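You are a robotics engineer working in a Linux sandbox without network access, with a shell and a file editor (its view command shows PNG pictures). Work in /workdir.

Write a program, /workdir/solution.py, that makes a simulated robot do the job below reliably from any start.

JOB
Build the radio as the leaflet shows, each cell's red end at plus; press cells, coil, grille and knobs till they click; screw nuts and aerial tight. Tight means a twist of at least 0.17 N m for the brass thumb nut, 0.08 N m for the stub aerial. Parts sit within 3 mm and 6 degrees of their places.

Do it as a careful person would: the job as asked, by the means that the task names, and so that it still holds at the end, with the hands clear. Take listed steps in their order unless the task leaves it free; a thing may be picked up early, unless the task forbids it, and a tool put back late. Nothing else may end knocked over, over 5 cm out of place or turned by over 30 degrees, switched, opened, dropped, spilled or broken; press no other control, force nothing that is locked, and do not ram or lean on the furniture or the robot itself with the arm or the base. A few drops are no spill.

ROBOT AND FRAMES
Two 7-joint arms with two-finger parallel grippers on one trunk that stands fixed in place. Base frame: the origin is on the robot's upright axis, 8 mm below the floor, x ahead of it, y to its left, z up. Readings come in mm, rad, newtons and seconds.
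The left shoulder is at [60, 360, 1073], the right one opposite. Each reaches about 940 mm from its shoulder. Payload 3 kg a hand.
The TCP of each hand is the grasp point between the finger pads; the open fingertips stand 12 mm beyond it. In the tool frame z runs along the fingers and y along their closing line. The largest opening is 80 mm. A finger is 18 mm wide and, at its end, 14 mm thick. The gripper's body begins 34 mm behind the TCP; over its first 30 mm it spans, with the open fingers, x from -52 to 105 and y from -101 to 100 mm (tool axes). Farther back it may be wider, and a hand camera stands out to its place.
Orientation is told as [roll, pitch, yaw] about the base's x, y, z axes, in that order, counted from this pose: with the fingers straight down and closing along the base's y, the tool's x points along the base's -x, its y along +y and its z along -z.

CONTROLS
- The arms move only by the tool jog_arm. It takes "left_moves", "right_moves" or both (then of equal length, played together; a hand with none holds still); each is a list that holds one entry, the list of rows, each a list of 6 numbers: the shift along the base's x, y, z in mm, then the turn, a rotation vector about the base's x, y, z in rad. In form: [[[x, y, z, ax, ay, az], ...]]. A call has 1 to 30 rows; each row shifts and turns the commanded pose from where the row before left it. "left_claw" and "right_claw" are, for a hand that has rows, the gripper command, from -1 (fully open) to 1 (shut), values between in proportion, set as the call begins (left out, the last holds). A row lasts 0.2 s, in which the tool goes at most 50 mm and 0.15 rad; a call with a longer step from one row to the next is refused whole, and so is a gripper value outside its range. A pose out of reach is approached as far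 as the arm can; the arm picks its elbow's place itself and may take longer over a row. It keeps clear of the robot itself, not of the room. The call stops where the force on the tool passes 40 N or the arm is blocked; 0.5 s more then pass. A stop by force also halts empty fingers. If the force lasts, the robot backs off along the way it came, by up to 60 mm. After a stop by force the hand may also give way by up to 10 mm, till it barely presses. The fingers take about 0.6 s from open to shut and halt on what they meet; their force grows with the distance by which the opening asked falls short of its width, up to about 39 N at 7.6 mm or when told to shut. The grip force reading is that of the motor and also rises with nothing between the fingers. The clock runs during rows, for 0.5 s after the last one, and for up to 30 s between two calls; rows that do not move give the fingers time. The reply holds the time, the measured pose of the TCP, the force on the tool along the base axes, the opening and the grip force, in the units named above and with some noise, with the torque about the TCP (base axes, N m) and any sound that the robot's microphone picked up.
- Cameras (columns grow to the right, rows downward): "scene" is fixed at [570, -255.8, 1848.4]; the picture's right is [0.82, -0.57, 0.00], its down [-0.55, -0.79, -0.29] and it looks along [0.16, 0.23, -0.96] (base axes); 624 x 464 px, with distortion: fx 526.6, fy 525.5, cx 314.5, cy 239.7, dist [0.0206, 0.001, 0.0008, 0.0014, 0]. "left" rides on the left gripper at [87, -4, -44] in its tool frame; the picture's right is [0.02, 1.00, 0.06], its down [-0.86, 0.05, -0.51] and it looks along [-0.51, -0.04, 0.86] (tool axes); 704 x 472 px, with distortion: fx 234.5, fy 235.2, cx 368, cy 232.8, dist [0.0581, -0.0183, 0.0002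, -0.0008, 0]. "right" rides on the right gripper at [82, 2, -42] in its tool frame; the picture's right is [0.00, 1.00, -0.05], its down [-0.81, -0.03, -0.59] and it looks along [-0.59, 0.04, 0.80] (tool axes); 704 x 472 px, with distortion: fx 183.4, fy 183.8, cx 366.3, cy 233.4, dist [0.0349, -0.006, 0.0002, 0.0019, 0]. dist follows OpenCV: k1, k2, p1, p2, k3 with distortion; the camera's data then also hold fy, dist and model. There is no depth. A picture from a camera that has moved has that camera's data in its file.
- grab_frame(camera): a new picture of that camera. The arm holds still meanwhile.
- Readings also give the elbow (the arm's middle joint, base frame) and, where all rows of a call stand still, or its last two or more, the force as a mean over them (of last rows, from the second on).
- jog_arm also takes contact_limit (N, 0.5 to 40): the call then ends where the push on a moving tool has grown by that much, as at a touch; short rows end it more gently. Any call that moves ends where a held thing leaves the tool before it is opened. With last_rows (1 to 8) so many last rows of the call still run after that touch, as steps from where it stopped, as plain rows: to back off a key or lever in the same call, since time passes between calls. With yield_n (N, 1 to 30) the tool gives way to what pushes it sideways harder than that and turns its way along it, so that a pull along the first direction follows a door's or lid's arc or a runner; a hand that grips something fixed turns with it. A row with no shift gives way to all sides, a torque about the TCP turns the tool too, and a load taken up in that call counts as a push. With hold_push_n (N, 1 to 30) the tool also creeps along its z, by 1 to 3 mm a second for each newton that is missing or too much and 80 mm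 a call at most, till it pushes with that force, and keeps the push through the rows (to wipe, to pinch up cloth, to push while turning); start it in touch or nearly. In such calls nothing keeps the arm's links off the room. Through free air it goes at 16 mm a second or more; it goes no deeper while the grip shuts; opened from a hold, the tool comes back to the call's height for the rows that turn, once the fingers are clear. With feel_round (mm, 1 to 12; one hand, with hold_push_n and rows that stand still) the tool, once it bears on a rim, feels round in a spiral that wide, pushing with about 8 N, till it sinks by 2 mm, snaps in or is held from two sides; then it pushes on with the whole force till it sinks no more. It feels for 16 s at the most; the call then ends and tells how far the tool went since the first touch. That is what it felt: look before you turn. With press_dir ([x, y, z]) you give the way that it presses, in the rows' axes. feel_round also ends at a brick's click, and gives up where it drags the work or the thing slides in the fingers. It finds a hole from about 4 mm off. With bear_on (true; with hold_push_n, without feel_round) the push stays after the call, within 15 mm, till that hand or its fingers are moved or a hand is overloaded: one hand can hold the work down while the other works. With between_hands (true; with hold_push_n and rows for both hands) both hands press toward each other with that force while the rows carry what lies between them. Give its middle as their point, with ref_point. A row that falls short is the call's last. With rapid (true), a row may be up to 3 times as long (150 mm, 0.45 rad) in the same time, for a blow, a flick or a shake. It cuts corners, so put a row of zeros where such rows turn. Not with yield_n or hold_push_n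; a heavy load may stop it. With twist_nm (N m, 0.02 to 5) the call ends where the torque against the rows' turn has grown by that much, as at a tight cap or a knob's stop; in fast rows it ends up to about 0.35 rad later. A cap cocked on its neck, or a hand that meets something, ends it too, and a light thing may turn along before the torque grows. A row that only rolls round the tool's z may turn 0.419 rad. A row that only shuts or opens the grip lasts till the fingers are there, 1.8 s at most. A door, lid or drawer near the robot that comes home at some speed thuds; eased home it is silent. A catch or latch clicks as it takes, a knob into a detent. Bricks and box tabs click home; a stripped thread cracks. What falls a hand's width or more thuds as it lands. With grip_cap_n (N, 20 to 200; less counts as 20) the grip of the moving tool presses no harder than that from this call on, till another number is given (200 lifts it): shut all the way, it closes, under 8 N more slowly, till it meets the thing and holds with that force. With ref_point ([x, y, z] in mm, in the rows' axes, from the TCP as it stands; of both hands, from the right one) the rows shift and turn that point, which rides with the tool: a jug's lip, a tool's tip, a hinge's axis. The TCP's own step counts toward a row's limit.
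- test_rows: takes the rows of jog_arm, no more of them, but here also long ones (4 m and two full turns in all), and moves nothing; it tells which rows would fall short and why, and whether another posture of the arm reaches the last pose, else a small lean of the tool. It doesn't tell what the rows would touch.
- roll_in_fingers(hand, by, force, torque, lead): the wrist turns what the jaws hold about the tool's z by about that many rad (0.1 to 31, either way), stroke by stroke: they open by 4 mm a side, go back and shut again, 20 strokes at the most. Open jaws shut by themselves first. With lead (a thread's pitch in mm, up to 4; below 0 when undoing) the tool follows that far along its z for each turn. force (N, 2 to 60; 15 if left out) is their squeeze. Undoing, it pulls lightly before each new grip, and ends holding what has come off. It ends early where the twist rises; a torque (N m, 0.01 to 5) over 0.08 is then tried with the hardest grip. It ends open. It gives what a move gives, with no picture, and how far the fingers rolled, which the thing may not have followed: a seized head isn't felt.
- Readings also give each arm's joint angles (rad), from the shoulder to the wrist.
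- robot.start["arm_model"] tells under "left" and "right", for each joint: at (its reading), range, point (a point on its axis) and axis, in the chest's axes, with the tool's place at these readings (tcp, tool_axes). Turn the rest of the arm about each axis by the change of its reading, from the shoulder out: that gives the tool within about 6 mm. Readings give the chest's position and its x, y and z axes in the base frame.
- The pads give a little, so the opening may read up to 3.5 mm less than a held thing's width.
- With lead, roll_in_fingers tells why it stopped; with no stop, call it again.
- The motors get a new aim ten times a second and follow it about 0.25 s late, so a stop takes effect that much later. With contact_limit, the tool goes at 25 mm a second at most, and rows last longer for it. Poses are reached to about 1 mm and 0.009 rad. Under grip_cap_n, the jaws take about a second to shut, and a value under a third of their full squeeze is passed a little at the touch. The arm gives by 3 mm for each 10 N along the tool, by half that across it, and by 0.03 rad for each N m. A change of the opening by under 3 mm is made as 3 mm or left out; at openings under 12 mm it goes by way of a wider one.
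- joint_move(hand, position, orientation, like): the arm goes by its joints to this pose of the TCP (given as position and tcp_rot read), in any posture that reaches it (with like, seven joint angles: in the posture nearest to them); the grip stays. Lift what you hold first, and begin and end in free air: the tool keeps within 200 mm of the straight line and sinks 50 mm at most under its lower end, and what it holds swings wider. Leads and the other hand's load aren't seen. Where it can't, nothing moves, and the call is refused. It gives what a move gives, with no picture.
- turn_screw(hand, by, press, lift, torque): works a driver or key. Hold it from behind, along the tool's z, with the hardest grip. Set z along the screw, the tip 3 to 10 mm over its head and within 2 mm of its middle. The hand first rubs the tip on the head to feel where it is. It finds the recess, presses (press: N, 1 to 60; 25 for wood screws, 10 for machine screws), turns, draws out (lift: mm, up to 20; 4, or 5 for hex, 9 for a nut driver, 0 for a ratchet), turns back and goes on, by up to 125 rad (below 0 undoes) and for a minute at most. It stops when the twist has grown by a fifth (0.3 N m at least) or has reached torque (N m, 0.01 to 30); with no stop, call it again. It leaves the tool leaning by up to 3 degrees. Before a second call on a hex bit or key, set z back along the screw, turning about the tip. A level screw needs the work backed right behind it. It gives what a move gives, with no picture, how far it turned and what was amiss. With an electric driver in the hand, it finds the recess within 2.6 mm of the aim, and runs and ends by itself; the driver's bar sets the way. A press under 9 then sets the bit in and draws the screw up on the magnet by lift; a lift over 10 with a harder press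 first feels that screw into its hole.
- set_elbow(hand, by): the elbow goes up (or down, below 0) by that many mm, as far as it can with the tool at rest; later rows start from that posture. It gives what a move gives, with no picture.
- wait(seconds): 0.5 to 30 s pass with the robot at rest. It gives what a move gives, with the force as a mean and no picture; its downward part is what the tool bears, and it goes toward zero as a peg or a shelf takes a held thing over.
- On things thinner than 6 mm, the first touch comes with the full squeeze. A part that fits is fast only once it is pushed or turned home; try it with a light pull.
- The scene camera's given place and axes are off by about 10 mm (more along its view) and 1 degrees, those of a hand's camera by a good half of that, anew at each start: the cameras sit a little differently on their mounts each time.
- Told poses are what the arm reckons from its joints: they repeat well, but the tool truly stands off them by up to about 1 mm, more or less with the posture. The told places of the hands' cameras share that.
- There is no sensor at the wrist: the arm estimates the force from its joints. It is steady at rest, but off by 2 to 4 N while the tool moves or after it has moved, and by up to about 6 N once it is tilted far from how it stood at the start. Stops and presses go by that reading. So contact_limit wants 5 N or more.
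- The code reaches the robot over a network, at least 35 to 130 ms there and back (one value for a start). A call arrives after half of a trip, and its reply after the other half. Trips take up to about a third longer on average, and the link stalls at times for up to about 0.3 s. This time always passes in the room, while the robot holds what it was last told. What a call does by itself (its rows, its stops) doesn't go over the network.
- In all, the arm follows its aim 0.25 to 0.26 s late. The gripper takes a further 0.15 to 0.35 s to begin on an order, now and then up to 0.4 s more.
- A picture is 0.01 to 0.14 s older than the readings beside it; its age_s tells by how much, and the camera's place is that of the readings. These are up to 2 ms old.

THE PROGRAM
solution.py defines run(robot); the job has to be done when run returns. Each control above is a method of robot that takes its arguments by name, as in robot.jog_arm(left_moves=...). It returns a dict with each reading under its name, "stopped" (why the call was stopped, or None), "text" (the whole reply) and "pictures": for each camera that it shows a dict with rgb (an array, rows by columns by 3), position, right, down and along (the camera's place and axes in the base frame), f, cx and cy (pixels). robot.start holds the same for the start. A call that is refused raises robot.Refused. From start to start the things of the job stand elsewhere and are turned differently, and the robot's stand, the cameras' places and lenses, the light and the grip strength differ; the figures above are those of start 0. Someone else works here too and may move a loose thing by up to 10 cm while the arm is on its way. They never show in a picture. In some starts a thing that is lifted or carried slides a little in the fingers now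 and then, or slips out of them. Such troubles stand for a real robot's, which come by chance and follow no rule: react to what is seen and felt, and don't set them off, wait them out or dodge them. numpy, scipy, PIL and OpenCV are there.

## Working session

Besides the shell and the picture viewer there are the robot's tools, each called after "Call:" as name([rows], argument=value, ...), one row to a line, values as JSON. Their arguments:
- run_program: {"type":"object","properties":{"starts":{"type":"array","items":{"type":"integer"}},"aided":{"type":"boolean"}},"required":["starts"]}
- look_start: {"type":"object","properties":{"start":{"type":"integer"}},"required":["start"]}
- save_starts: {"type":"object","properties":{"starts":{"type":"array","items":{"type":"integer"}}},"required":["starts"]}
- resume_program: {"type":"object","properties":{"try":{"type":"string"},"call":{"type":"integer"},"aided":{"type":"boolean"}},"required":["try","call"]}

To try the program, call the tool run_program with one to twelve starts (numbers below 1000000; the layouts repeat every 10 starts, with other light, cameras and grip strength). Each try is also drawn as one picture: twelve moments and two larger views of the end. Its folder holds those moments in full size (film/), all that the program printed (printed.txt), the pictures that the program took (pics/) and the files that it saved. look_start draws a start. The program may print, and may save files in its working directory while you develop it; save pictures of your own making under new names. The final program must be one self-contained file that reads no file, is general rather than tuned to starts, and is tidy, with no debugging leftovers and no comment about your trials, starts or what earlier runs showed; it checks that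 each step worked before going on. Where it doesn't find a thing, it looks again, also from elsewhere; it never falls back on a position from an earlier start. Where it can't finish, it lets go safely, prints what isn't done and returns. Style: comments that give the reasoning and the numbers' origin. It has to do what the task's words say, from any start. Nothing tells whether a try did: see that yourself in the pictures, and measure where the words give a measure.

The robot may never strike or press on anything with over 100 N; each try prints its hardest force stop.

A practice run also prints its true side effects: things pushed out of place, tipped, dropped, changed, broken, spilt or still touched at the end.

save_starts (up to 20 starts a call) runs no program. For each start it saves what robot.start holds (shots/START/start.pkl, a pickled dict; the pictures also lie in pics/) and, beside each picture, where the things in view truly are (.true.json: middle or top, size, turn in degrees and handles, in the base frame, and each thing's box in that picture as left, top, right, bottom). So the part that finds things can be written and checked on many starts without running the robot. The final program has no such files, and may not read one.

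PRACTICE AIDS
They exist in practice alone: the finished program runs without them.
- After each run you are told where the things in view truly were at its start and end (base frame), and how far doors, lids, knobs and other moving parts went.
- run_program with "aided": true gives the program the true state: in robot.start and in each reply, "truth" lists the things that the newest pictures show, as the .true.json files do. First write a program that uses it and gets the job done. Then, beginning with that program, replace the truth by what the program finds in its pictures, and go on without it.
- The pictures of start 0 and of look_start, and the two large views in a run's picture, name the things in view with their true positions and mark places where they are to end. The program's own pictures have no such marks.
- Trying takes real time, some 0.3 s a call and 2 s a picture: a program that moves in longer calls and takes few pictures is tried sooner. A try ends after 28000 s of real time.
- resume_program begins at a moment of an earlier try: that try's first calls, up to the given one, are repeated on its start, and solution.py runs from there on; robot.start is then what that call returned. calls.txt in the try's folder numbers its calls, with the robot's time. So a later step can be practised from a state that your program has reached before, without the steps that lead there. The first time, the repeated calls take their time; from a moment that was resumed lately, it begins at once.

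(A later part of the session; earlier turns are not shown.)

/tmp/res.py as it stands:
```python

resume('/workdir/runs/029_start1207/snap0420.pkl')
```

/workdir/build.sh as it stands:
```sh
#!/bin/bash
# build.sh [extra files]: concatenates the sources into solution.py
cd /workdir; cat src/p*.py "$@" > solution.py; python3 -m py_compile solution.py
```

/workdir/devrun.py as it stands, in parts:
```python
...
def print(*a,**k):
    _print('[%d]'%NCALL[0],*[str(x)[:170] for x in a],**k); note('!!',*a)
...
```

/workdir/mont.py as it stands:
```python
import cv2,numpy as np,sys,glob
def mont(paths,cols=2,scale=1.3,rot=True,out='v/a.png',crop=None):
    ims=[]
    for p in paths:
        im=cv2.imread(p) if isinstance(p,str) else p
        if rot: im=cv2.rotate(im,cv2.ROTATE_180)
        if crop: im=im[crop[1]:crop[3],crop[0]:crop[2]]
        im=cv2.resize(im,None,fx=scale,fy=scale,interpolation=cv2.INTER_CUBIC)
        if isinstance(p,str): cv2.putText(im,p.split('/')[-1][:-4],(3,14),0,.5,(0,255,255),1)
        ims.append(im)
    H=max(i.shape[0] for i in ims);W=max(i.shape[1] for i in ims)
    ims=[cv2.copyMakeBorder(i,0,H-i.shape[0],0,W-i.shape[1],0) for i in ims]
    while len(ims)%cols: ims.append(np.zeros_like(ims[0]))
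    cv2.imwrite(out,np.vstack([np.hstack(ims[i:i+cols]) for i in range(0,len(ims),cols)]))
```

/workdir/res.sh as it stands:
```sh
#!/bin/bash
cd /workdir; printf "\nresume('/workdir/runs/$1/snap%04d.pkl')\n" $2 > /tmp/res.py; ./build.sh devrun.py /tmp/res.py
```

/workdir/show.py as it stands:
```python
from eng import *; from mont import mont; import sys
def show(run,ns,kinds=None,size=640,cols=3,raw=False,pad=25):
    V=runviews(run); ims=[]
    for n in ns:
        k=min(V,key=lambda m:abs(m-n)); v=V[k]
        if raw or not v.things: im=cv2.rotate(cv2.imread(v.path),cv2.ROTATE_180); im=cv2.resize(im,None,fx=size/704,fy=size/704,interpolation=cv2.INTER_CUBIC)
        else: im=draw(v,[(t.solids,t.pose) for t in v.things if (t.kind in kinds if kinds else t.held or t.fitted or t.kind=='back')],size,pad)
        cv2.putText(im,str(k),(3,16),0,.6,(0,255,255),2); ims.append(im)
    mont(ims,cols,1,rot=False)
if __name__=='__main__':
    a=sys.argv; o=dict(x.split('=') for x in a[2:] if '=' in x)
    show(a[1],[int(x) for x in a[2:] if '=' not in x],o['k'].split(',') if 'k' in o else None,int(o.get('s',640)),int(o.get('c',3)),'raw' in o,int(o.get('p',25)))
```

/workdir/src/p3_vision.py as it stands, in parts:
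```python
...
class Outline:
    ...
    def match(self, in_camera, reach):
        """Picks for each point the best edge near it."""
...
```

Call:
resume_program(try="029_start1208", call=995)

```text
start 1208: the program ran to its end; ended at 2063 s after 52 calls; force stops 0; side effects: none; picture: runs/032_start1208/film.png
truly, at the start (base frame, mm): radio back shell middle [708.0, 21.0, 755.0], turned -80.0 degrees; red choke middle [643.0, -170.0, 740.0], turned -92.0 degrees; round radio speaker middle [763.0, 207.0, 741.0], turned -92.0 degrees; blue radio board middle [880.0, 256.0, 751.0], turned -93.0 degrees; green radio board middle [816.0, 330.0, 751.0], turned -58.0 degrees; radio front shell middle [799.0, -242.0, 748.0], turned -84.0 degrees; copper aerial coil middle [577.0, -125.0, 734.0], turned -164.0 degrees; purple laptop cell middle [516.0, 265.0, 735.0], turned -85.0 degrees; purple laptop cell middle [641.0, 304.0, 735.0], turned -28.0 degrees; brass thumb nut middle [588.0, 163.0, 734.0], turned -69.0 degrees; brass thumb nut middle [566.0, -167.0, 734.0], turned -93.0 degrees; black speaker grille middle [837.0, 112.0, 734.0], turned -61.0 degrees; red radio knob middle [619.0, -253.0, 735.0], turned -101.0 degrees; white radio knob middle [629.0, 195.0, 735.0], turned -67.0 degrees; stub aerial middle [575.0, -283.0, 761.0], turned -117.0 degrees; porcelain lamp holder middle [721.0, 550.0, 741.0], turned -94.0 degrees
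truly, at the end (base frame, mm): radio back shell middle [700.0, 15.0, 755.0], turned -80.0 degrees; radio front shell middle [701.0, 15.0, 764.0], turned -79.0 degrees; brass thumb nut middle [770.0, -75.0, 779.0], turned -79.0 degrees; brass thumb nut middle [630.0, 106.0, 779.0], turned -81.0 degrees; black speaker grille middle [689.0, 76.0, 776.0], turned -43.0 degrees; red radio knob middle [667.0, -3.0, 781.0], turned -89.0 degrees; white radio knob middle [679.0, -68.0, 781.0], turned -87.0 degrees; stub aerial middle [732.0, 123.0, 808.0], turned -43.0 degrees; round silver motor middle [585.0, -581.0, 753.0], turned -135.0 degrees; teal block battery middle [646.0, -559.0, 750.0], turned -70.0 degrees; porcelain lamp holder middle [643.0, 660.0, 741.0], turned -134.0 degrees; white phone charger middle [697.0, -531.0, 740.0], turned -69.0 degrees; porcelain lamp holder middle [721.0, 550.0, 741.0], turned -94.0 degrees; black lamp collar middle [737.0, 638.0, 741.0], turned -106.0 degrees; tall blue capacitor middle [805.0, -600.0, 747.0], turned -91.0 degrees; brown switch dome middle [815.0, 574.0, 739.0], turned -74.0 degrees
[1047] The radio is built.
```

```bash
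cd /workdir && ./res.sh 029_start1207 420
```

```text
(no output)
```

Call:
resume_program(try="029_start1207", call=420)

```text
start 1207: the program ran to its end; ended at 1749 s after 524 calls; force stops 0; side effects: none; picture: runs/033_start1207/film.png
truly, at the start (base frame, mm): radio back shell middle [804.0, -56.0, 761.0], turned -82.0 degrees; red choke middle [656.0, -88.0, 746.0], turned -106.0 degrees; round radio speaker middle [742.0, 112.0, 747.0], turned -69.0 degrees; blue radio board middle [776.0, 261.0, 757.0], turned -68.0 degrees; green radio board middle [904.0, 241.0, 757.0], turned -80.0 degrees; radio front shell middle [874.0, -351.0, 754.0], turned -105.0 degrees; copper aerial coil middle [662.0, -189.0, 740.0], turned 177.0 degrees; purple laptop cell middle [616.0, 131.0, 741.0], turned -93.0 degrees; purple laptop cell middle [653.0, 232.0, 741.0], turned -22.0 degrees; brass thumb nut middle [636.0, -257.0, 740.0], turned -62.0 degrees; brass thumb nut middle [686.0, 125.0, 740.0], turned -105.0 degrees; black speaker grille middle [854.0, 126.0, 740.0], turned -102.0 degrees; red radio knob middle [761.0, -258.0, 741.0], turned -95.0 degrees; white radio knob middle [670.0, 44.0, 741.0], turned -91.0 degrees; stub aerial middle [710.0, -329.0, 767.0], turned -133.0 degrees; teal block battery middle [709.0, -549.0, 756.0], turned -121.0 degrees
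truly, at the end (base frame, mm): radio back shell middle [698.0, -75.0, 761.0], turned -81.0 degrees; round radio speaker middle [688.0, -14.0, 759.0], turned -29.0 degrees; blue radio board middle [665.0, -92.0, 765.0], turned -81.0 degrees; green radio board middle [676.0, -157.0, 765.0], turned -81.0 degrees; radio front shell middle [699.0, -75.0, 770.0], turned -81.0 degrees; brass thumb nut middle [766.0, -168.0, 785.0], turned 29.0 degrees; brass thumb nut middle [631.0, 17.0, 785.0], turned -118.0 degrees; black speaker grille middle [688.0, -13.0, 782.0], turned -122.0 degrees; red radio knob middle [665.0, -92.0, 787.0], turned -55.0 degrees; white radio knob middle [676.0, -157.0, 787.0], turned -112.0 degrees; stub aerial middle [731.0, 32.0, 814.0], turned -105.0 degrees; round silver motor middle [678.0, -651.0, 759.0], turned -61.0 degrees; teal block battery middle [709.0, -549.0, 756.0], turned -121.0 degrees; white phone charger middle [833.0, -607.0, 746.0], turned -92.0 degrees; green screwdriver middle [889.0, -520.0, 744.0], turned 6.0 degrees; black lamp collar middle [883.0, 556.0, 747.0], turned -132.0 degrees
[434] Trying again: the right arm was stopped: stopped in row 21 (right hand): the held thing left the tool; the commanded pose is now the measured one.
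[726] Trying again: the right arm was stopped: stopped in row 5 (right hand): the held thing left the tool; the commanded pose is now the measured one.
[944] The radio is built.
```

```bash
cd /workdir
ls runs | tail -5; grep "#" runs/031_start1202/log.txt | grep "FIND\|!!\|take" | cut -c5-130; grep -A1 " roll " runs/032_start1208/log.txt | cut -c1-230; grep -B12 -A1 "left the tool" runs/033_start1207/log.txt | cut -c1-210 | head -34
```

```text
029_start1209
030_start1200
031_start1202
032_start1208
033_start1207
 [1014] !! Trying again: the aerial isn't to be seen.
 [1046] FIND aerial [970.0, -5.0, 737.0] False 0.33 at [1040.2, 28.0, 745.8] tilt 1.13
 [1059] FIND aerial [1035.0, -450.0, 737.0] False 0.08 at [1094.1, -537.2, 741.8] tilt 0.46
 [1059] !! Trying again: the aerial isn't to be seen.
 [1095] FIND aerial [665.0, 20.0, 737.0] True 0.66 at [660.5, 18.1, 796.0] tilt 0.0
 [1095] take aerial left [661.0, 18.0, 796.0] lean -0.0 -0.0 [0.0, -0.0, 37.0]
 [1114] take aerial right [615.0, 165.0, 737.0] lean -0.0 -0.0 [0.0, 0.0, 44.0]
 [1152] !! The radio is built.
1023 roll left  {'by': 18.85, 'lead': 1.0, 'force': 22, 'torque': 0.13} -> 1957.3 j[-0.1, 1.0, 0.6] [732.1, 122.7, 817.1] rpy [0.0, 0.005, 2.337] F [1.0, -0.1, -1.2] op 18.8 g 0.0 fingers rolled: 18.5 | strokes: 7
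1024 jog_ left 21r [0.0, 0.0, 0.0, -0.0, 0.0, 2.82]  -> 1962.1 j[0.2, 0.8, 0.1] [732.6, 122.8, 817.5] rpy [0.004, 0.0, -1.119] F [0.2, -0.3, 0.3] op 18.8 g 0.1 
--
1033 roll left  {'by': 16.53, 'lead': 1.0, 'force': 27, 'torque': 0.13} -> 2031.5 j[-0.2, 1.0, 0.7] [730.8, 125.0, 821.8] rpy [-0.002, -0.011, 2.026] F [-0.5, -1.5, -0.3] op 18.5 g 0.1 fingers rolled: 12.409 | strokes: 6
1034 jog_ left 23r [0.0, 0.0, 0.0, 0.0, -0.01, 3.13]  -> 2036.7 j[0.2, 0.8, 0.2] [730.5, 124.6, 821.9] rpy [0.002, 0.0, -1.119] F [1.2, -1.2, -0.2] op 18.5 g 0.1 
--
1042 roll left  {'by': 10.49, 'lead': 1.0, 'force': 32, 'torque': 0.13} -> 2054.7 j[0.2, 0.8, 0.2] [731.9, 121.5, 818.9] rpy [0.002, 0.0, -1.388] F [-0.1, -1.1, -1.2] op 18.5 g 0.1 fingers rolled: 0.035 | strokes: 2 | stopped: the
1043 jog_ left 2r [0.0, 0.0, 0.0, -0.0, 0.0, 0.26]  -> 2055.7 j[0.2, 0.8, 0.2] [732.0, 121.7, 818.8] rpy [0.002, -0.002, -1.124] F [0.9, 0.9, 0.1] op 18.5 g 0.0 
   # [425] refit choke [-0.1, -0.1, 0.3] 0.74 at [721.9, -167.3, 745.1] tilt 0.47
426 jog_ right 4r [3.0, -26.3, -67.33, -0.01, -0.01, -0.0]  -> 634.9 j[0.3, 0.9, 0.1] [726.4, -148.6, 803.6] rpy [-0.37, 0.007, 0.066] F [-1.4, -0.2, -0.3] op 58.1 g 0.1 
427 jog_ right 1r [0.0, 0.0, 0.0, 0.0, 0.0, 0.0]  -> 635.7 j[0.3, 0.9, 0.1] [726.4, -148.6, 803.7] rpy [-0.368, 0.007, 0.066] F [-1.4, -0.2, -0.4] op 58.1 g 0.0 
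428 grab right   -> 
   # [428] refit choke [-0.5, 0.4, 0.3] 0.83 at [721.4, -166.9, 745.4] tilt 0.48
   # [428] refit choke [-0.3, 0.0, 0.3] 0.81 at [721.1, -166.9, 745.7] tilt 0.48
429 jog_ right 1r [0.0, 0.0, 0.0, 0.0, 0.0, 0.0] {'right_claw': 0.0} -> 637.0 j[0.3, 0.9, 0.1] [726.4, -148.6, 803.8] rpy [-0.368, 0.007, 0.066] F [-1.4, -0.2, -0.4] op 40.0 g 0.1 
430 jog_ right 1r [-0.6, 0.78, 0.0, -0.01, 0.0, -0.01]  -> 637.7 j[0.3, 0.9, 0.1] [726.4, -148.4, 803.8] rpy [-0.375, 0.012, 0.067] F [-1.3, -0.4, -0.7] op 40.0 g 0.0 
431 jog_ right 9r [0.76, -11.87, -30.22, 0.0, -0.0, -0.0] {'contact_limit': 7} -> 640.1 j[0.3, 0.9, 0.1] [726.9, -160.4, 772.6] rpy [-0.375, 0.014, 0.066] F [-1.5, 1.0, 0.3] op 40.0 g 0.1 
432 jog_ right 1r [0.0, 0.0, 0.0, 0.0, 0.0, 0.0] {'right_claw': 1.0} -> 641.2 j[0.3, 0.9, 0.1] [726.9, -160.3, 772.8] rpy [-0.375, 0.012, 0.066] F [-1.6, 1.0, 0.5] op 27.3 g 31.5 
   # [432] took 28 27.3
433 jog_ right 1r [0.0, 0.0, 24.4, 0.0, 0.0, 0.0]  -> 642.7 j[0.3, 0.9, 0.1] [727.1, -160.4, 797.7] rpy [-0.375, 0.014, 0.066] F [-1.1, 2.4, -2.2] op 27.3 g 31.9 
434 jog_ right 30r [-17.98, -79.52, -20.36, 0.31, 0.21, 2.48]  -> 647.4 j[-0.5, 0.9, 0.7] [715.4, -215.2, 799.2] rpy [-0.127, -0.202, 1.721] F [0.9, 0.8, -1.7] op 0.0 g 24.1 stopped in row 21 (right hand): the 
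   # [434] !! Trying again: the right arm was stopped: stopped in row 21 (right hand): the held thing left the tool; the commanded pose is now the measured one.
435 jog_ right 1r [0.0, 0.0, 0.0, 0.0, 0.0, 0.0] {'right_claw': 0.7} -> 648.6 j[-0.5, 0.9, 0.7] [715.4, -215.0, 799.4] rpy [-0.127, -0.202, 1.721] F [0.8, 0.9, -1.5] op 12.0 g 0.1 
--
717 jog_ right 3r [-0.06, 0.03, -69.98, 0.0, -0.0, -0.0]  -> 1202.4 j[-0.3, 0.7, 0.5] [636.5, -258.0, 767.1] rpy [0.002, -0.002, 1.318] F [-1.1, -0.5, -1.0] op 54.7 g 0.0 
718 jog_ right 1r [0.0, 0.0, 0.0, 0.0, 0.0, 0.0]  -> 1203.2 j[-0.4, 0.7, 0.5] [636.3, -258.4, 767.3] rpy [0.002, -0.002, 1.316] F [-1.1, -0.5, -1.1] op 54.7 g 0.1 
719 grab right   -> 
   # [719] refit nut [-0.3, 0.1, 0.0] 0.81
   # [719] refit nut [0.0, -0.1, 0.0] 0.82
720 jog_ right 1r [0.0, 0.0, 0.0, 0.0, 0.0, 0.0] {'right_claw': 0.07} -> 1204.3 j[-0.4, 0.7, 0.5] [636.3, -258.4, 767.4] rpy [0.002, -0.002, 1.316] F [-1.0, -0.6, -1.1] op 36.7 g 0.0 
721 jog_ right 1r [-0.23, 0.02, 0.0, 0.0, -0.0, -0.0]  -> 1205.0 j[-0.4, 0.7, 0.5] [636.3, -258.5, 767.3] rpy [0.002, -0.002, 1.316] F [-1.1, -0.6, -1.1] op 36.7 g 0.1 
722 jog_ right 5r [0.0, 0.0, -19.94, -0.0, -0.0, -0.0] {'contact_limit': 7} -> 1206.6 j[-0.3, 0.8, 0.5] [635.4, -257.5, 747.6] rpy [0.002, -0.002, 1.316] F [0.4, 0.2, -0.8] op 36.7 g 0.1 
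723 jog_ right 2r [0.76, -0.36, 0.47, -0.0, -0.0, -0.0]  -> 1207.5 j[-0.3, 0.8, 0.5] [636.6, -258.4, 747.6] rpy [0.002, -0.002, 1.316] F [0.4, 0.2, -0.8] op 36.7 g 0.0 
724 jog_ right 1r [0.0, 0.0, 0.0, 0.0, 0.0, 0.0] {'right_claw': 1.0} -> 1208.5 j[-0.3, 0.8, 0.5] [636.7, -258.4, 747.6] rpy [0.002, -0.002, 1.316] F [0.5, 0.2, -0.8] op 24.1 g 32.0 
   # [724] took 25 24.1
725 jog_ right 1r [0.0, 0.0, 23.64, 0.0, 0.0, 0.0]  -> 1209.5 j[-0.4, 0.7, 0.5] [637.1, -259.0, 771.6] rpy [0.003, -0.001, 1.316] F [-0.7, 0.5, -1.8] op 24.1 g 31.6 
726 jog_ right 9r [129.09, 91.13, 50.55, 0.0, 0.0, -0.36]  -> 1210.8 j[-0.3, 0.8, 0.5] [698.7, -214.1, 809.3] rpy [0.005, 0.004, 1.143] F [-0.5, 0.8, -1.2] op 0.0 g 25.2 stopped in row 5 (right hand): the held 
   # [726] !! Trying again: the right arm was stopped: stopped in row 5 (right hand): the held thing left the tool; the commanded pose is now the measured one.
727 jog_ right 1r [0.0, 0.0, 0.0, 0.0, 0.0, 0.0] {'right_claw': 0.7} -> 1212.0 j[-0.3, 0.8, 0.5] [698.5, -214.0, 809.6] rpy [0.005, 0.004, 1.143] F [-0.4, 1.2, -0.7] op 12.0 g 0.0 
```

```bash
cd /workdir && python3 - <<'E'
import re
s=open('ex8.py').read()
s=re.sub(r"CHANCE=\{.*\}","CHANCE={'coil':.7,'cell':.5,'choke':.7,'speaker':.7,'green board':.7,'blue board':.7,'front':.6,'nut':.5,'grille':.7,'red knob':.7,'white knob':.7,'aerial':.8}",s)
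open('ex8.py','w').write(s)
E
./build.sh devrun.py ex8.py
```

```text
(no output)
```

Call:
run_program(starts=[1301,1303,1304,1305,1306,1308])

```text
start 1301: the program ran to its end; ended at 1371 s after 783 calls; force stops 0; side effects: none; picture: runs/034_start1301/film.png
truly, at the start (base frame, mm): radio back shell middle [792.0, 19.0, 761.0], turned -107.0 degrees; red choke middle [742.0, -219.0, 746.0], turned 34.0 degrees; round radio speaker middle [802.0, 250.0, 747.0], turned -89.0 degrees; blue radio board middle [743.0, 330.0, 757.0], turned -69.0 degrees; green radio board middle [843.0, 332.0, 757.0], turned -126.0 degrees; radio front shell middle [867.0, -260.0, 754.0], turned -79.0 degrees; copper aerial coil middle [596.0, -109.0, 740.0], turned 83.0 degrees; purple laptop cell middle [577.0, 107.0, 741.0], turned 110.0 degrees; purple laptop cell middle [669.0, 302.0, 741.0], turned -88.0 degrees; brass thumb nut middle [581.0, 284.0, 740.0], turned -76.0 degrees; brass thumb nut middle [672.0, -138.0, 740.0], turned -60.0 degrees; black speaker grille middle [889.0, 253.0, 740.0], turned -84.0 degrees; red radio knob middle [648.0, 232.0, 741.0], turned -102.0 degrees; white radio knob middle [642.0, -248.0, 741.0], turned -76.0 degrees; stub aerial middle [663.0, -320.0, 767.0], turned -57.0 degrees; porcelain lamp holder middle [735.0, 548.0, 747.0], turned -123.0 degrees
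truly, at the end (base frame, mm): radio back shell middle [710.0, 29.0, 761.0], turned -106.0 degrees; red choke middle [695.0, -61.0, 750.0], turned 73.0 degrees; round radio speaker middle [728.0, 88.0, 759.0], turned -27.0 degrees; blue radio board middle [680.0, 214.0, 746.0], turned 70.0 degrees; green radio board middle [653.0, -36.0, 765.0], turned -107.0 degrees; radio front shell middle [867.0, -260.0, 754.0], turned -79.0 degrees; copper aerial coil middle [775.0, 74.0, 753.0], turned 74.0 degrees; purple laptop cell middle [745.0, -2.0, 753.0], turned -107.0 degrees; purple laptop cell middle [712.0, 7.0, 753.0], turned -107.0 degrees; brass thumb nut middle [581.0, 284.0, 740.0], turned -76.0 degrees; brass thumb nut middle [672.0, -138.0, 740.0], turned -60.0 degrees; black speaker grille middle [889.0, 253.0, 740.0], turned -84.0 degrees; red radio knob middle [648.0, 232.0, 741.0], turned -102.0 degrees; white radio knob middle [642.0, -248.0, 741.0], turned -76.0 degrees; stub aerial middle [663.0, -320.0, 767.0], turned -57.0 degrees; round silver motor middle [627.0, -551.0, 759.0], turned -121.0 degrees
[132] DROP cell 12/13
[217] Trying again: the speaker isn't where it was.
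[263] DROP speaker 1/7
[400] DROP blue board 7/14
[459] Trying again: the fingers met something on the way down to the blue board.
[493] Trying again: the fingers met something on the way down to the blue board.
[524] Trying again: the fingers met something on the way down to the blue board.
[555] Trying again: the fingers met something on the way down to the blue board.
[589] Trying again: the fingers met something on the way down to the blue board.
[620] Trying again: the fingers met something on the way down to the blue board.
[651] Trying again: the fingers met something on the way down to the blue board.
[685] Trying again: the fingers met something on the way down to the blue board.
[716] Trying again: the fingers met something on the way down to the blue board.
[747] Trying again: the fingers met something on the way down to the blue board.
[781] Trying again: the fingers met something on the way down to the blue board.
[781] Given up: no attempt worked.
[783] Not fitted: blue board, front, nut, nut, grille, red knob, white knob, aerial

start 1303: the program ran to its end; ended at 2307 s after 1185 calls; force stops 1, the hardest at 40 N; side effects: none; picture: runs/034_start1303/film.png
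truly, at the start (base frame, mm): radio back shell middle [669.0, 46.0, 764.0], turned -90.0 degrees; red choke middle [729.0, -127.0, 749.0], turned 85.0 degrees; round radio speaker middle [776.0, 247.0, 750.0], turned -75.0 degrees; blue radio board middle [767.0, 341.0, 760.0], turned -93.0 degrees; green radio board middle [890.0, 303.0, 760.0], turned -67.0 degrees; radio front shell middle [846.0, -239.0, 757.0], turned -82.0 degrees; copper aerial coil middle [684.0, 348.0, 743.0], turned 101.0 degrees; purple laptop cell middle [556.0, 332.0, 744.0], turned -86.0 degrees; purple laptop cell middle [565.0, 135.0, 744.0], turned 80.0 degrees; brass thumb nut middle [810.0, -52.0, 743.0], turned -110.0 degrees; brass thumb nut middle [627.0, -225.0, 743.0], turned -41.0 degrees; black speaker grille middle [817.0, 184.0, 743.0], turned -64.0 degrees; red radio knob middle [634.0, -152.0, 744.0], turned -97.0 degrees; white radio knob middle [670.0, 250.0, 744.0], turned -95.0 degrees; stub aerial middle [632.0, -297.0, 770.0], turned -121.0 degrees; porcelain lamp holder middle [697.0, 588.0, 750.0], turned -142.0 degrees
truly, at the end (base frame, mm): radio back shell middle [669.0, 44.0, 764.0], turned -90.0 degrees; radio front shell middle [669.0, 44.0, 773.0], turned -90.0 degrees; brass thumb nut middle [721.0, -58.0, 788.0], turned -33.0 degrees; brass thumb nut middle [617.0, 146.0, 788.0], turned -29.0 degrees; black speaker grille middle [669.0, 106.0, 785.0], turned 168.0 degrees; red radio knob middle [633.0, 32.0, 790.0], turned -84.0 degrees; white radio knob middle [633.0, -34.0, 790.0], turned -94.0 degrees; stub aerial middle [720.0, 144.0, 817.0], turned -168.0 degrees; round silver motor middle [633.0, -593.0, 762.0], turned -147.0 degrees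; teal block battery middle [681.0, -522.0, 759.0], turned -20.0 degrees; porcelain lamp holder middle [697.0, 588.0, 750.0], turned -142.0 degrees; porcelain lamp holder middle [710.0, 687.0, 750.0], turned -83.0 degrees; white phone charger middle [746.0, -537.0, 749.0], turned -71.0 degrees; black lamp collar middle [778.0, 656.0, 750.0], turned -138.0 degrees; tall blue capacitor middle [814.0, -576.0, 756.0], turned -64.0 degrees; white pocket tray middle [810.0, -761.0, 746.0], turned -87.0 degrees
[135] Trying again: the cell isn't where it was.
[232] DROP choke 2/5
[345] DROP speaker 1/8
[487] DROP blue board 14/14
[567] DROP front 7/15
[793] DROP grille 2/8
[910] DROP red knob 8/9
[974] DROP white knob 10/13
[1101] DROP aerial 5/15
[1185] The radio is built.

start 1304: the program ran to its end; ended at 1949 s after 981 calls; force stops 0; side effects: none; picture: runs/034_start1304/film.png
truly, at the start (base frame, mm): radio back shell middle [771.0, -99.0, 761.0], turned -83.0 degrees; red choke middle [617.0, -170.0, 747.0], turned 42.0 degrees; round radio speaker middle [807.0, 117.0, 748.0], turned -90.0 degrees; blue radio board middle [903.0, 231.0, 758.0], turned -74.0 degrees; green radio board middle [763.0, 229.0, 758.0], turned -123.0 degrees; radio front shell middle [853.0, -377.0, 755.0], turned -92.0 degrees; copper aerial coil middle [677.0, 229.0, 741.0], turned -114.0 degrees; purple laptop cell middle [696.0, 116.0, 742.0], turned 84.0 degrees; purple laptop cell middle [609.0, 154.0, 742.0], turned 88.0 degrees; brass thumb nut middle [613.0, -218.0, 741.0], turned -81.0 degrees; brass thumb nut middle [635.0, -278.0, 741.0], turned -86.0 degrees; black speaker grille middle [894.0, 141.0, 741.0], turned -99.0 degrees; red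 radio knob middle [735.0, 63.0, 742.0], turned -100.0 degrees; white radio knob middle [727.0, -332.0, 742.0], turned -104.0 degrees; stub aerial middle [613.0, -330.0, 768.0], turned -108.0 degrees; teal block battery middle [665.0, -560.0, 757.0], turned -101.0 degrees
truly, at the end (base frame, mm): radio back shell middle [676.0, -62.0, 761.0], turned -82.0 degrees; radio front shell middle [677.0, -61.0, 771.0], turned -82.0 degrees; brass thumb nut middle [611.0, 32.0, 785.0], turned -48.0 degrees; brass thumb nut middle [741.0, -156.0, 785.0], turned -63.0 degrees; black speaker grille middle [668.0, 0.0, 783.0], turned -120.0 degrees; red radio knob middle [642.0, -79.0, 788.0], turned -119.0 degrees; white radio knob middle [651.0, -143.0, 788.0], turned -146.0 degrees; stub aerial middle [713.0, 44.0, 815.0], turned -74.0 degrees; round silver motor middle [622.0, -617.0, 760.0], turned -149.0 degrees; teal block battery middle [665.0, -560.0, 757.0], turned -101.0 degrees; white phone charger middle [709.0, -637.0, 747.0], turned -79.0 degrees; green screwdriver middle [814.0, -535.0, 745.0], turned 7.0 degrees; tall blue capacitor middle [814.0, -677.0, 754.0], turned -89.0 degrees; porcelain lamp holder middle [794.0, 454.0, 748.0], turned -52.0 degrees; black lamp collar middle [855.0, 595.0, 748.0], turned -132.0 degrees; blue marker middle [856.0, -597.0, 743.0], turned 9.0 degrees
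[127] DROP coil 1/10
[209] DROP cell 15/15
[301] DROP choke 1/6
[424] DROP green board 15/17
[505] DROP blue board 5/15
[814] DROP white knob 4/10
[893] DROP aerial 9/17
[981] The radio is built.

start 1305: the program ran to its end; ended at 2848 s after 1565 calls; force stops 0; side effects: none; picture: runs/034_start1305/film.png
truly, at the start (base frame, mm): radio back shell middle [729.0, -69.0, 753.0], turned -87.0 degrees; red choke middle [726.0, -253.0, 739.0], turned 141.0 degrees; round radio speaker middle [869.0, 49.0, 740.0], turned -84.0 degrees; blue radio board middle [758.0, 221.0, 750.0], turned -44.0 degrees; green radio board middle [841.0, 244.0, 750.0], turned -95.0 degrees; radio front shell middle [922.0, -328.0, 747.0], turned -80.0 degrees; copper aerial coil middle [607.0, -324.0, 733.0], turned 15.0 degrees; purple laptop cell middle [604.0, 183.0, 734.0], turned -126.0 degrees; purple laptop cell middle [670.0, 213.0, 734.0], turned -83.0 degrees; brass thumb nut middle [587.0, -151.0, 733.0], turned -96.0 degrees; brass thumb nut middle [636.0, 87.0, 733.0], turned -105.0 degrees; black speaker grille middle [890.0, 155.0, 733.0], turned -93.0 degrees; red radio knob middle [742.0, 89.0, 734.0], turned -52.0 degrees; white radio knob middle [643.0, -219.0, 734.0], turned -110.0 degrees; stub aerial middle [739.0, -405.0, 760.0], turned -95.0 degrees; teal block battery middle [697.0, -521.0, 749.0], turned -53.0 degrees
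truly, at the end (base frame, mm): radio back shell middle [676.0, -73.0, 753.0], turned -89.0 degrees; red choke middle [690.0, -162.0, 743.0], turned 91.0 degrees; round radio speaker middle [675.0, -10.0, 752.0], turned -75.0 degrees; blue radio board middle [641.0, -86.0, 758.0], turned -89.0 degrees; green radio board middle [642.0, -151.0, 758.0], turned -89.0 degrees; radio front shell middle [922.0, -328.0, 747.0], turned -80.0 degrees; copper aerial coil middle [725.0, -10.0, 745.0], turned -89.0 degrees; purple laptop cell middle [684.0, -93.0, 746.0], turned -90.0 degrees; purple laptop cell middle [719.0, -92.0, 746.0], turned -89.0 degrees; brass thumb nut middle [587.0, -151.0, 733.0], turned -96.0 degrees; brass thumb nut middle [636.0, 87.0, 733.0], turned -105.0 degrees; black speaker grille middle [890.0, 156.0, 733.0], turned -92.0 degrees; red radio knob middle [742.0, 89.0, 734.0], turned -52.0 degrees; white radio knob middle [643.0, -219.0, 734.0], turned -110.0 degrees; stub aerial middle [675.0, -405.0, 760.0], turned -95.0 degrees; round silver motor middle [626.0, -679.0, 752.0], turned -82.0 degrees
[80] DROP coil 13/15
[183] DROP cell 11/13
[393] DROP choke 3/5
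[481] Trying again: the fingers shut to 26.5 mm on the choke.
[510] Trying again: the choke lies the other way up.
[543] Trying again: the fingers shut to 27.0 mm on the choke.
[571] Trying again: the choke isn't where it was.
[619] Trying again: the right arm was stopped: out of reach.
[722] DROP speaker 6/7
[879] DROP green board 11/13
[954] Trying again: the radio isn't where it was.
[1027] DROP blue board 1/14
[1119] Trying again: the front isn't where it was.
[1159] Trying again: the front isn't where it was.
[1200] Trying again: the front isn't where it was.
[1240] Trying again: the front isn't where it was.
[1280] Trying again: the front isn't where it was.
[1321] Trying again: the front isn't where it was.
[1361] Trying again: the front isn't where it was.
[1401] Trying again: the front isn't where it was.
[1442] Trying again: the front isn't where it was.
[1482] Trying again: the front isn't where it was.
[1522] Trying again: the front isn't where it was.
[1563] Trying again: the front isn't where it was.
[1563] Given up: no attempt worked.
[1565] Not fitted: front, nut, nut, grille, red knob, white knob, aerial

start 1306: the program ran to its end; ended at 3017 s after 1552 calls; force stops 0; side effects: none; picture: runs/034_start1306/film.png
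truly, at the start (base frame, mm): radio back shell middle [659.0, -7.0, 764.0], turned -76.0 degrees; red choke middle [529.0, -186.0, 749.0], turned -61.0 degrees; round radio speaker middle [752.0, 199.0, 750.0], turned -90.0 degrees; blue radio board middle [915.0, 137.0, 760.0], turned -99.0 degrees; green radio board middle [720.0, 322.0, 760.0], turned -79.0 degrees; radio front shell middle [770.0, -268.0, 757.0], turned -73.0 degrees; copper aerial coil middle [554.0, 246.0, 743.0], turned 76.0 degrees; purple laptop cell middle [670.0, 270.0, 744.0], turned 111.0 degrees; purple laptop cell middle [589.0, 180.0, 744.0], turned -97.0 degrees; brass thumb nut middle [573.0, -69.0, 743.0], turned -120.0 degrees; brass thumb nut middle [518.0, -239.0, 743.0], turned -70.0 degrees; black speaker grille middle [836.0, 71.0, 743.0], turned -90.0 degrees; red radio knob middle [526.0, 33.0, 744.0], turned -83.0 degrees; white radio knob middle [638.0, -212.0, 744.0], turned -119.0 degrees; stub aerial middle [644.0, -308.0, 770.0], turned -114.0 degrees; green screwdriver middle [747.0, -460.0, 747.0], turned 36.0 degrees
truly, at the end (base frame, mm): radio back shell middle [659.0, -9.0, 764.0], turned -76.0 degrees; radio front shell middle [660.0, -8.0, 773.0], turned -76.0 degrees; brass thumb nut middle [735.0, -95.0, 788.0], turned -27.0 degrees; brass thumb nut middle [584.0, 78.0, 788.0], turned -38.0 degrees; black speaker grille middle [645.0, 52.0, 785.0], turned -150.0 degrees; red radio knob middle [628.0, -28.0, 790.0], turned -159.0 degrees; white radio knob middle [644.0, -92.0, 790.0], turned -104.0 degrees; stub aerial middle [684.0, 102.0, 817.0], turned -88.0 degrees; round silver motor middle [542.0, -571.0, 762.0], turned -148.0 degrees;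 white phone charger middle [651.0, -584.0, 749.0], turned -79.0 degrees; teal block battery middle [615.0, -504.0, 759.0], turned -56.0 degrees; tall blue capacitor middle [713.0, -623.0, 756.0], turned -70.0 degrees; porcelain lamp holder middle [730.0, 573.0, 750.0], turned -144.0 degrees; dark red scent bottle middle [773.0, -635.0, 769.0], turned -103.0 degrees; green screwdriver middle [747.0, -460.0, 747.0], turned 36.0 degrees; porcelain lamp holder middle [757.0, 672.0, 750.0], turned -153.0 degrees
[53] Trying again: the coil isn't where it was.
[131] DROP coil 3/11
[208] DROP cell 10/10
[326] DROP choke 4/8
[427] DROP speaker 8/8
[487] DROP green board 12/18
[537] Trying again: the fingers met something on the way down to the green board.
[563] Trying again: the green board isn't where it was.
[605] Trying again: the fingers met something on the way down to the green board.
[636] Trying again: the fingers met something on the way down to the green board.
[662] Trying again: the green board isn't where it was.
[704] Trying again: the fingers met something on the way down to the green board.
[757] Trying again: the green board isn't to be seen.
[831] Trying again: the green board isn't to be seen.
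[972] DROP blue board 7/11
[1075] DROP front 1/13
[1232] DROP nut 1/8
[1465] DROP aerial 18/18
[1552] The radio is built.

start 1308: the program ran to its end; ended at 2894 s after 1470 calls; force stops 0; side effects: none; picture: runs/034_start1308/film.png
truly, at the start (base frame, mm): radio back shell middle [708.0, 21.0, 755.0], turned -80.0 degrees; red choke middle [643.0, -170.0, 740.0], turned -92.0 degrees; round radio speaker middle [763.0, 207.0, 741.0], turned -92.0 degrees; blue radio board middle [880.0, 256.0, 751.0], turned -93.0 degrees; green radio board middle [816.0, 330.0, 751.0], turned -58.0 degrees; radio front shell middle [799.0, -242.0, 748.0], turned -84.0 degrees; copper aerial coil middle [577.0, -125.0, 734.0], turned -164.0 degrees; purple laptop cell middle [516.0, 265.0, 735.0], turned -85.0 degrees; purple laptop cell middle [641.0, 304.0, 735.0], turned -28.0 degrees; brass thumb nut middle [588.0, 163.0, 734.0], turned -69.0 degrees; brass thumb nut middle [566.0, -167.0, 734.0], turned -93.0 degrees; black speaker grille middle [837.0, 112.0, 734.0], turned -61.0 degrees; red radio knob middle [619.0, -253.0, 735.0], turned -101.0 degrees; white radio knob middle [629.0, 195.0, 735.0], turned -67.0 degrees; stub aerial middle [575.0, -283.0, 761.0], turned -117.0 degrees; green screwdriver middle [800.0, -446.0, 738.0], turned -6.0 degrees
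truly, at the end (base frame, mm): radio back shell middle [671.0, 180.0, 765.0], turned -61.0 degrees; red choke middle [725.0, 107.0, 752.0], turned 119.0 degrees; round radio speaker middle [641.0, 234.0, 763.0], turned -18.0 degrees; blue radio board middle [954.0, 349.0, 751.0], turned -61.0 degrees; green radio board middle [663.0, 104.0, 780.0], turned -61.0 degrees; radio front shell middle [799.0, -242.0, 748.0], turned -84.0 degrees; copper aerial coil middle [683.0, 258.0, 749.0], turned -60.0 degrees; purple laptop cell middle [687.0, 166.0, 756.0], turned -60.0 degrees; purple laptop cell middle [717.0, 183.0, 751.0], turned -61.0 degrees; brass thumb nut middle [581.0, 153.0, 734.0], turned -79.0 degrees; brass thumb nut middle [566.0, -167.0, 734.0], turned -93.0 degrees; black speaker grille middle [837.0, 112.0, 734.0], turned -61.0 degrees; red radio knob middle [619.0, -253.0, 735.0], turned -101.0 degrees; white radio knob middle [607.0, 164.0, 736.0], turned -70.0 degrees; stub aerial middle [575.0, -283.0, 761.0], turned -117.0 degrees; round silver motor middle [585.0, -581.0, 753.0], turned -135.0 degrees
[77] DROP coil 9/12
[130] Trying again: the fingers shut to 20.7 mm on the coil.
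[170] Trying again: the fingers shut to 20.4 mm on the coil.
[290] DROP cell 3/14
[368] DROP choke 1/6
[471] DROP green board 17/18
[532] Trying again: the green board isn't to be seen.
[622] Trying again: the fingers met something on the way down to the green board.
[666] Trying again: the fingers met something on the way down to the green board.
[705] Trying again: the radio isn't where it was.
[811] Trying again: the radio isn't where it was.
[896] Trying again: the fingers met something on the way down to the green board.
[985] Trying again: the fingers met something on the way down to the green board.
[1111] Trying again: the green board isn't to be seen.
[1229] Trying again: the green board isn't to be seen.
[1341] Trying again: the green board isn't to be seen.
[1468] Trying again: the green board isn't to be seen.
[1468] Given up: no attempt worked.
[1470] Not fitted: green board, blue board, front, nut, nut, grille, red knob, white knob, aerial
```

```bash
cd /workdir
grep "#" runs/034_start1305/log.txt | sed -n '/STEP front/,$p' | cut -c5-130 | head -24; python3 show.py 034_start1305 1119 1159 k=front s=560 >/dev/null; cp v/a.png v/b.png;  python3 show.py 034_start1305 1119 raw=1 s=560; python3 -c "
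from mont import mont; import cv2
mont([cv2.imread('v/b.png'),cv2.imread('v/a.png')],1,1,rot=False)"
```

```text
 [1091] STEP front cpu 140
 [1091] SHIFT aerial [739.0, -405.0, 726.0]
 [1091] take aerial right [739.0, -405.0, 726.0] lean -0.0 -0.0 [0.0, 0.0, 37.0]
 [1096] refit aerial [-0.4, 0.1, -0.5] 0.7
 [1099] refit aerial [0.4, 0.4, -0.3] 0.62
 [1099] refit aerial [-0.1, -0.1, 0.0] 0.65
 [1103] took 11.5 11.2
 [1108] hold [0.1, 0.1, -0.5] [-0.003, 0.001, 0.0] [0.82, 0.83, 0.24]
 [1112] shifted to [675.0, -405.0, 726.0]
 [1112] GOAL front [922.0, -328.0, 726.0] -> [792.0, -358.0, 726.0]
 [1116] refit front [0.3, 0.5, -0.7] 0.8
 [1119] refit front [-0.4, 0.2, 0.0] 0.49
 [1119] !! Trying again: the front isn't where it was.
 [1140] REVIEW missing [] new [('front', 921, -328)]
 [1152] FIND front [922.0, -328.0, 726.0] True 0.85 at [922.4, -328.0, 725.7] tilt 0.0
 [1152] STEP front cpu 163
 [1152] GOAL front [922.0, -328.0, 726.0] -> [807.0, -318.0, 726.0]
 [1156] refit front [-0.3, -0.0, -0.2] 0.8
 [1159] refit front [-0.1, 0.3, 0.1] 0.51
 [1159] !! Trying again: the front isn't where it was.
 [1181] REVIEW missing [] new [('front', 921, -328)]
 [1193] FIND front [922.0, -328.0, 726.0] True 0.84 at [922.3, -328.1, 725.5] tilt 0.0
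 [1193] STEP front cpu 184
 [1193] GOAL front [922.0, -328.0, 725.0] -> [807.0, -318.0, 725.0]
```

View /workdir/v/a.png

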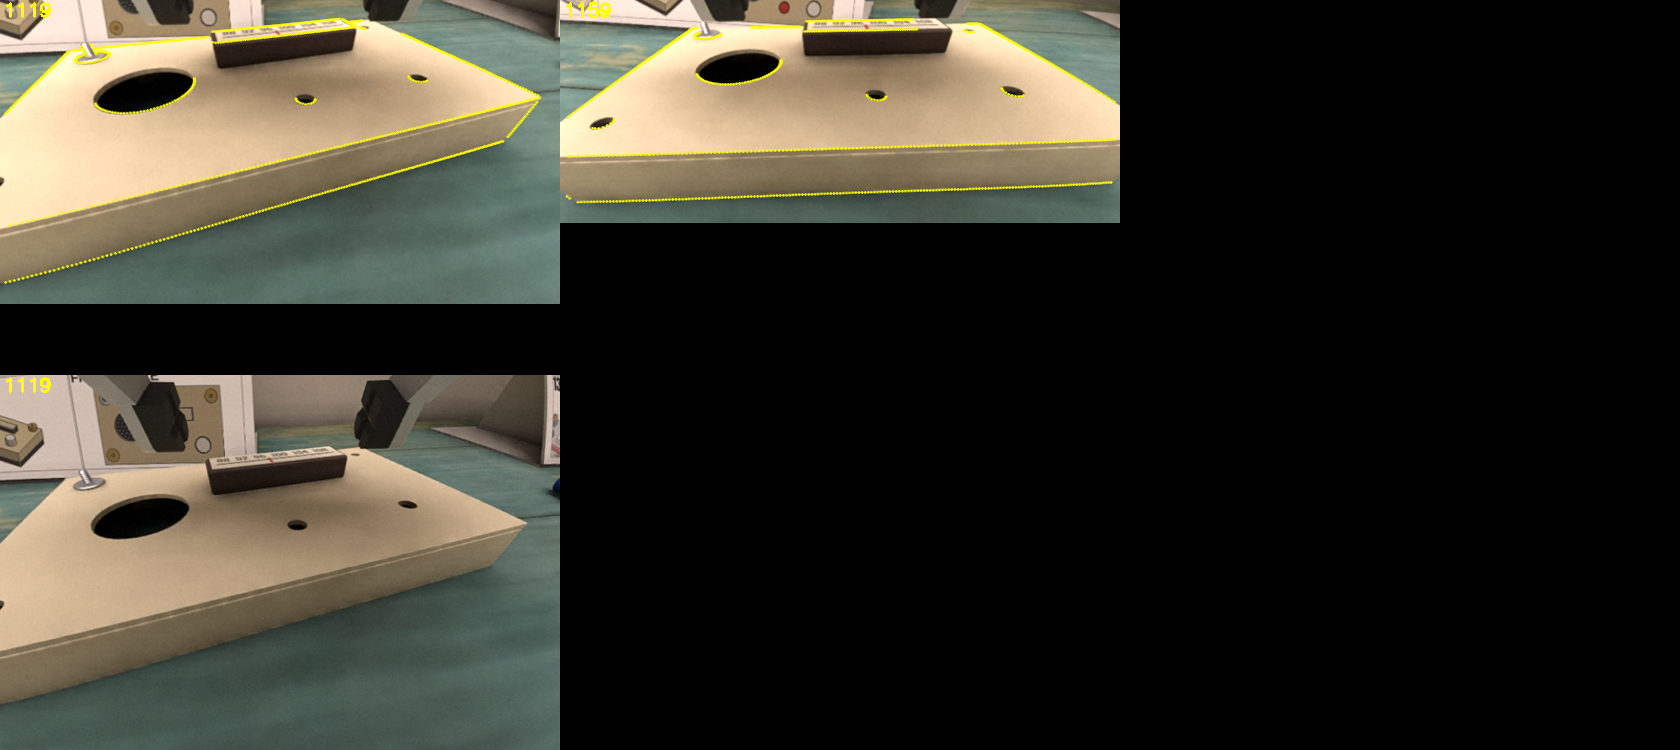

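```bash
cd /workdir && cat > margins.py <<'E'
import re,glob,collections,sys,numpy as np
Q=collections.defaultdict(list)
for f in sorted(glob.glob('runs/0*/log.txt')):
    r=f.split('/')[1]
    if r[:3]<sys.argv[1]: continue
    for l in open(f):
        if '#' not in l[:5]: continue
        if m:=re.match(r'\s+# \[(\d+)\] refit (.*?) \[.*?\] ([\d.]+)( at)?',l):
            if not m[4]: Q[m[2]].append((float(m[3]),r[:3]+'_'+r[9:]+':'+m[1]))
        if m:=re.match(r'\s+# \[(\d+)\] radio \[.*?\] ([\d.]+)',l): Q['radio'].append((float(m[2]),r[:3]+'_'+r[9:]+':'+m[1]))
        if m:=re.match(r'\s+# \[(\d+)\] seated (.*?) \[.*?\] ([\d.]+)',l): Q['seated '+m[2]].append((float(m[3]),r[:3]+'_'+r[9:]+':'+m[1]))
        if m:=re.match(r'\s+# \[(\d+)\] calibrated .* ([\d.]+)$',l): Q['cal'].append((float(m[2]),r[:3]+'_'+r[9:]+':'+m[1]))
for k,v in sorted(Q.items()):
    v.sort(); seen=set(); low=[]
    for q,w in v:
        if w.split(':')[0] not in seen and q>0.08: seen.add(w.split(':')[0]); low.append('%.2f@%s'%(q,w))
    print(k,len(v),'med %.2f'%np.median([q for q,_ in v]),*low[:8 if k in('front','radio') else 3])
E
python3 margins.py 023
```

```text
aerial 203 med 0.71 0.36@034_1306:995 0.55@024_1112:629 0.58@029_1200:958
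back 96 med 0.76 0.55@028_1205:54 0.56@024_1101:53 0.56@024_1112:74
blue board 196 med 0.72 0.63@023_9:245 0.64@024_1101:233 0.64@024_1109:266
cal 84 med 0.82 0.72@034_1306:33 0.74@024_1112:47 0.75@024_1101:46
cell 386 med 0.78 0.12@023_3:267 0.41@023_5:257 0.59@024_1112:116
choke 205 med 0.78 0.26@026_1108:542 0.27@027_1108:636 0.28@034_1305:510
coil 219 med 0.77 0.42@028_1209:71 0.45@029_1209:75 0.55@028_1207:92
front 274 med 0.86 0.09@024_1105:351 0.15@024_1111:268 0.17@024_1106:286 0.44@034_1305:1240 0.70@024_1101:280 0.73@034_1304:614 0.74@028_1216:371 0.76@028_1204:497
green board 228 med 0.65 0.15@034_1308:1006 0.30@028_1204:386 0.34@023_7:292
grille 227 med 0.71 0.10@024_1102:494 0.37@024_1100:521 0.42@024_1112:511
nut 273 med 0.80 0.23@034_1308:1006 0.35@034_1304:639 0.56@023_7:489
radio 1107 med 0.86 0.45@034_1308:1130 0.49@023_9:585 0.57@029_1206:485 0.61@028_1206:415 0.64@028_1216:423 0.65@024_1101:193 0.65@024_1112:231 0.65@034_1306:583
red knob 152 med 0.73 0.59@023_6:637 0.59@023_7:375 0.59@024_1107:622
seated aerial 78 med 0.62 0.52@024_1102:652 0.52@024_1105:664 0.53@028_1206:599
seated blue board 85 med 0.88 0.82@023_7:408 0.82@024_1104:350 0.82@028_1216:364
seated choke 91 med 0.79 0.52@026_1108:580 0.55@027_1108:722 0.64@028_1206:244
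seated front 39 med 0.96 0.90@034_1306:1169 0.93@024_1104:417 0.93@028_1204:518
seated green board 86 med 0.86 0.74@023_7:408 0.76@034_1306:1139 0.77@024_1107:381
seated nut 224 med 0.83 0.32@023_6:508 0.61@026_1108:1049 0.62@024_1103:519
seated speaker 88 med 0.93 0.86@034_1306:1061 0.89@024_1106:326 0.89@024_1107:450
speaker 188 med 0.86 0.28@034_1306:350 0.33@034_1303:256 0.65@028_1208:200
white knob 159 med 0.70 0.13@026_1108:601 0.27@024_1102:591 0.27@024_1103:595
```

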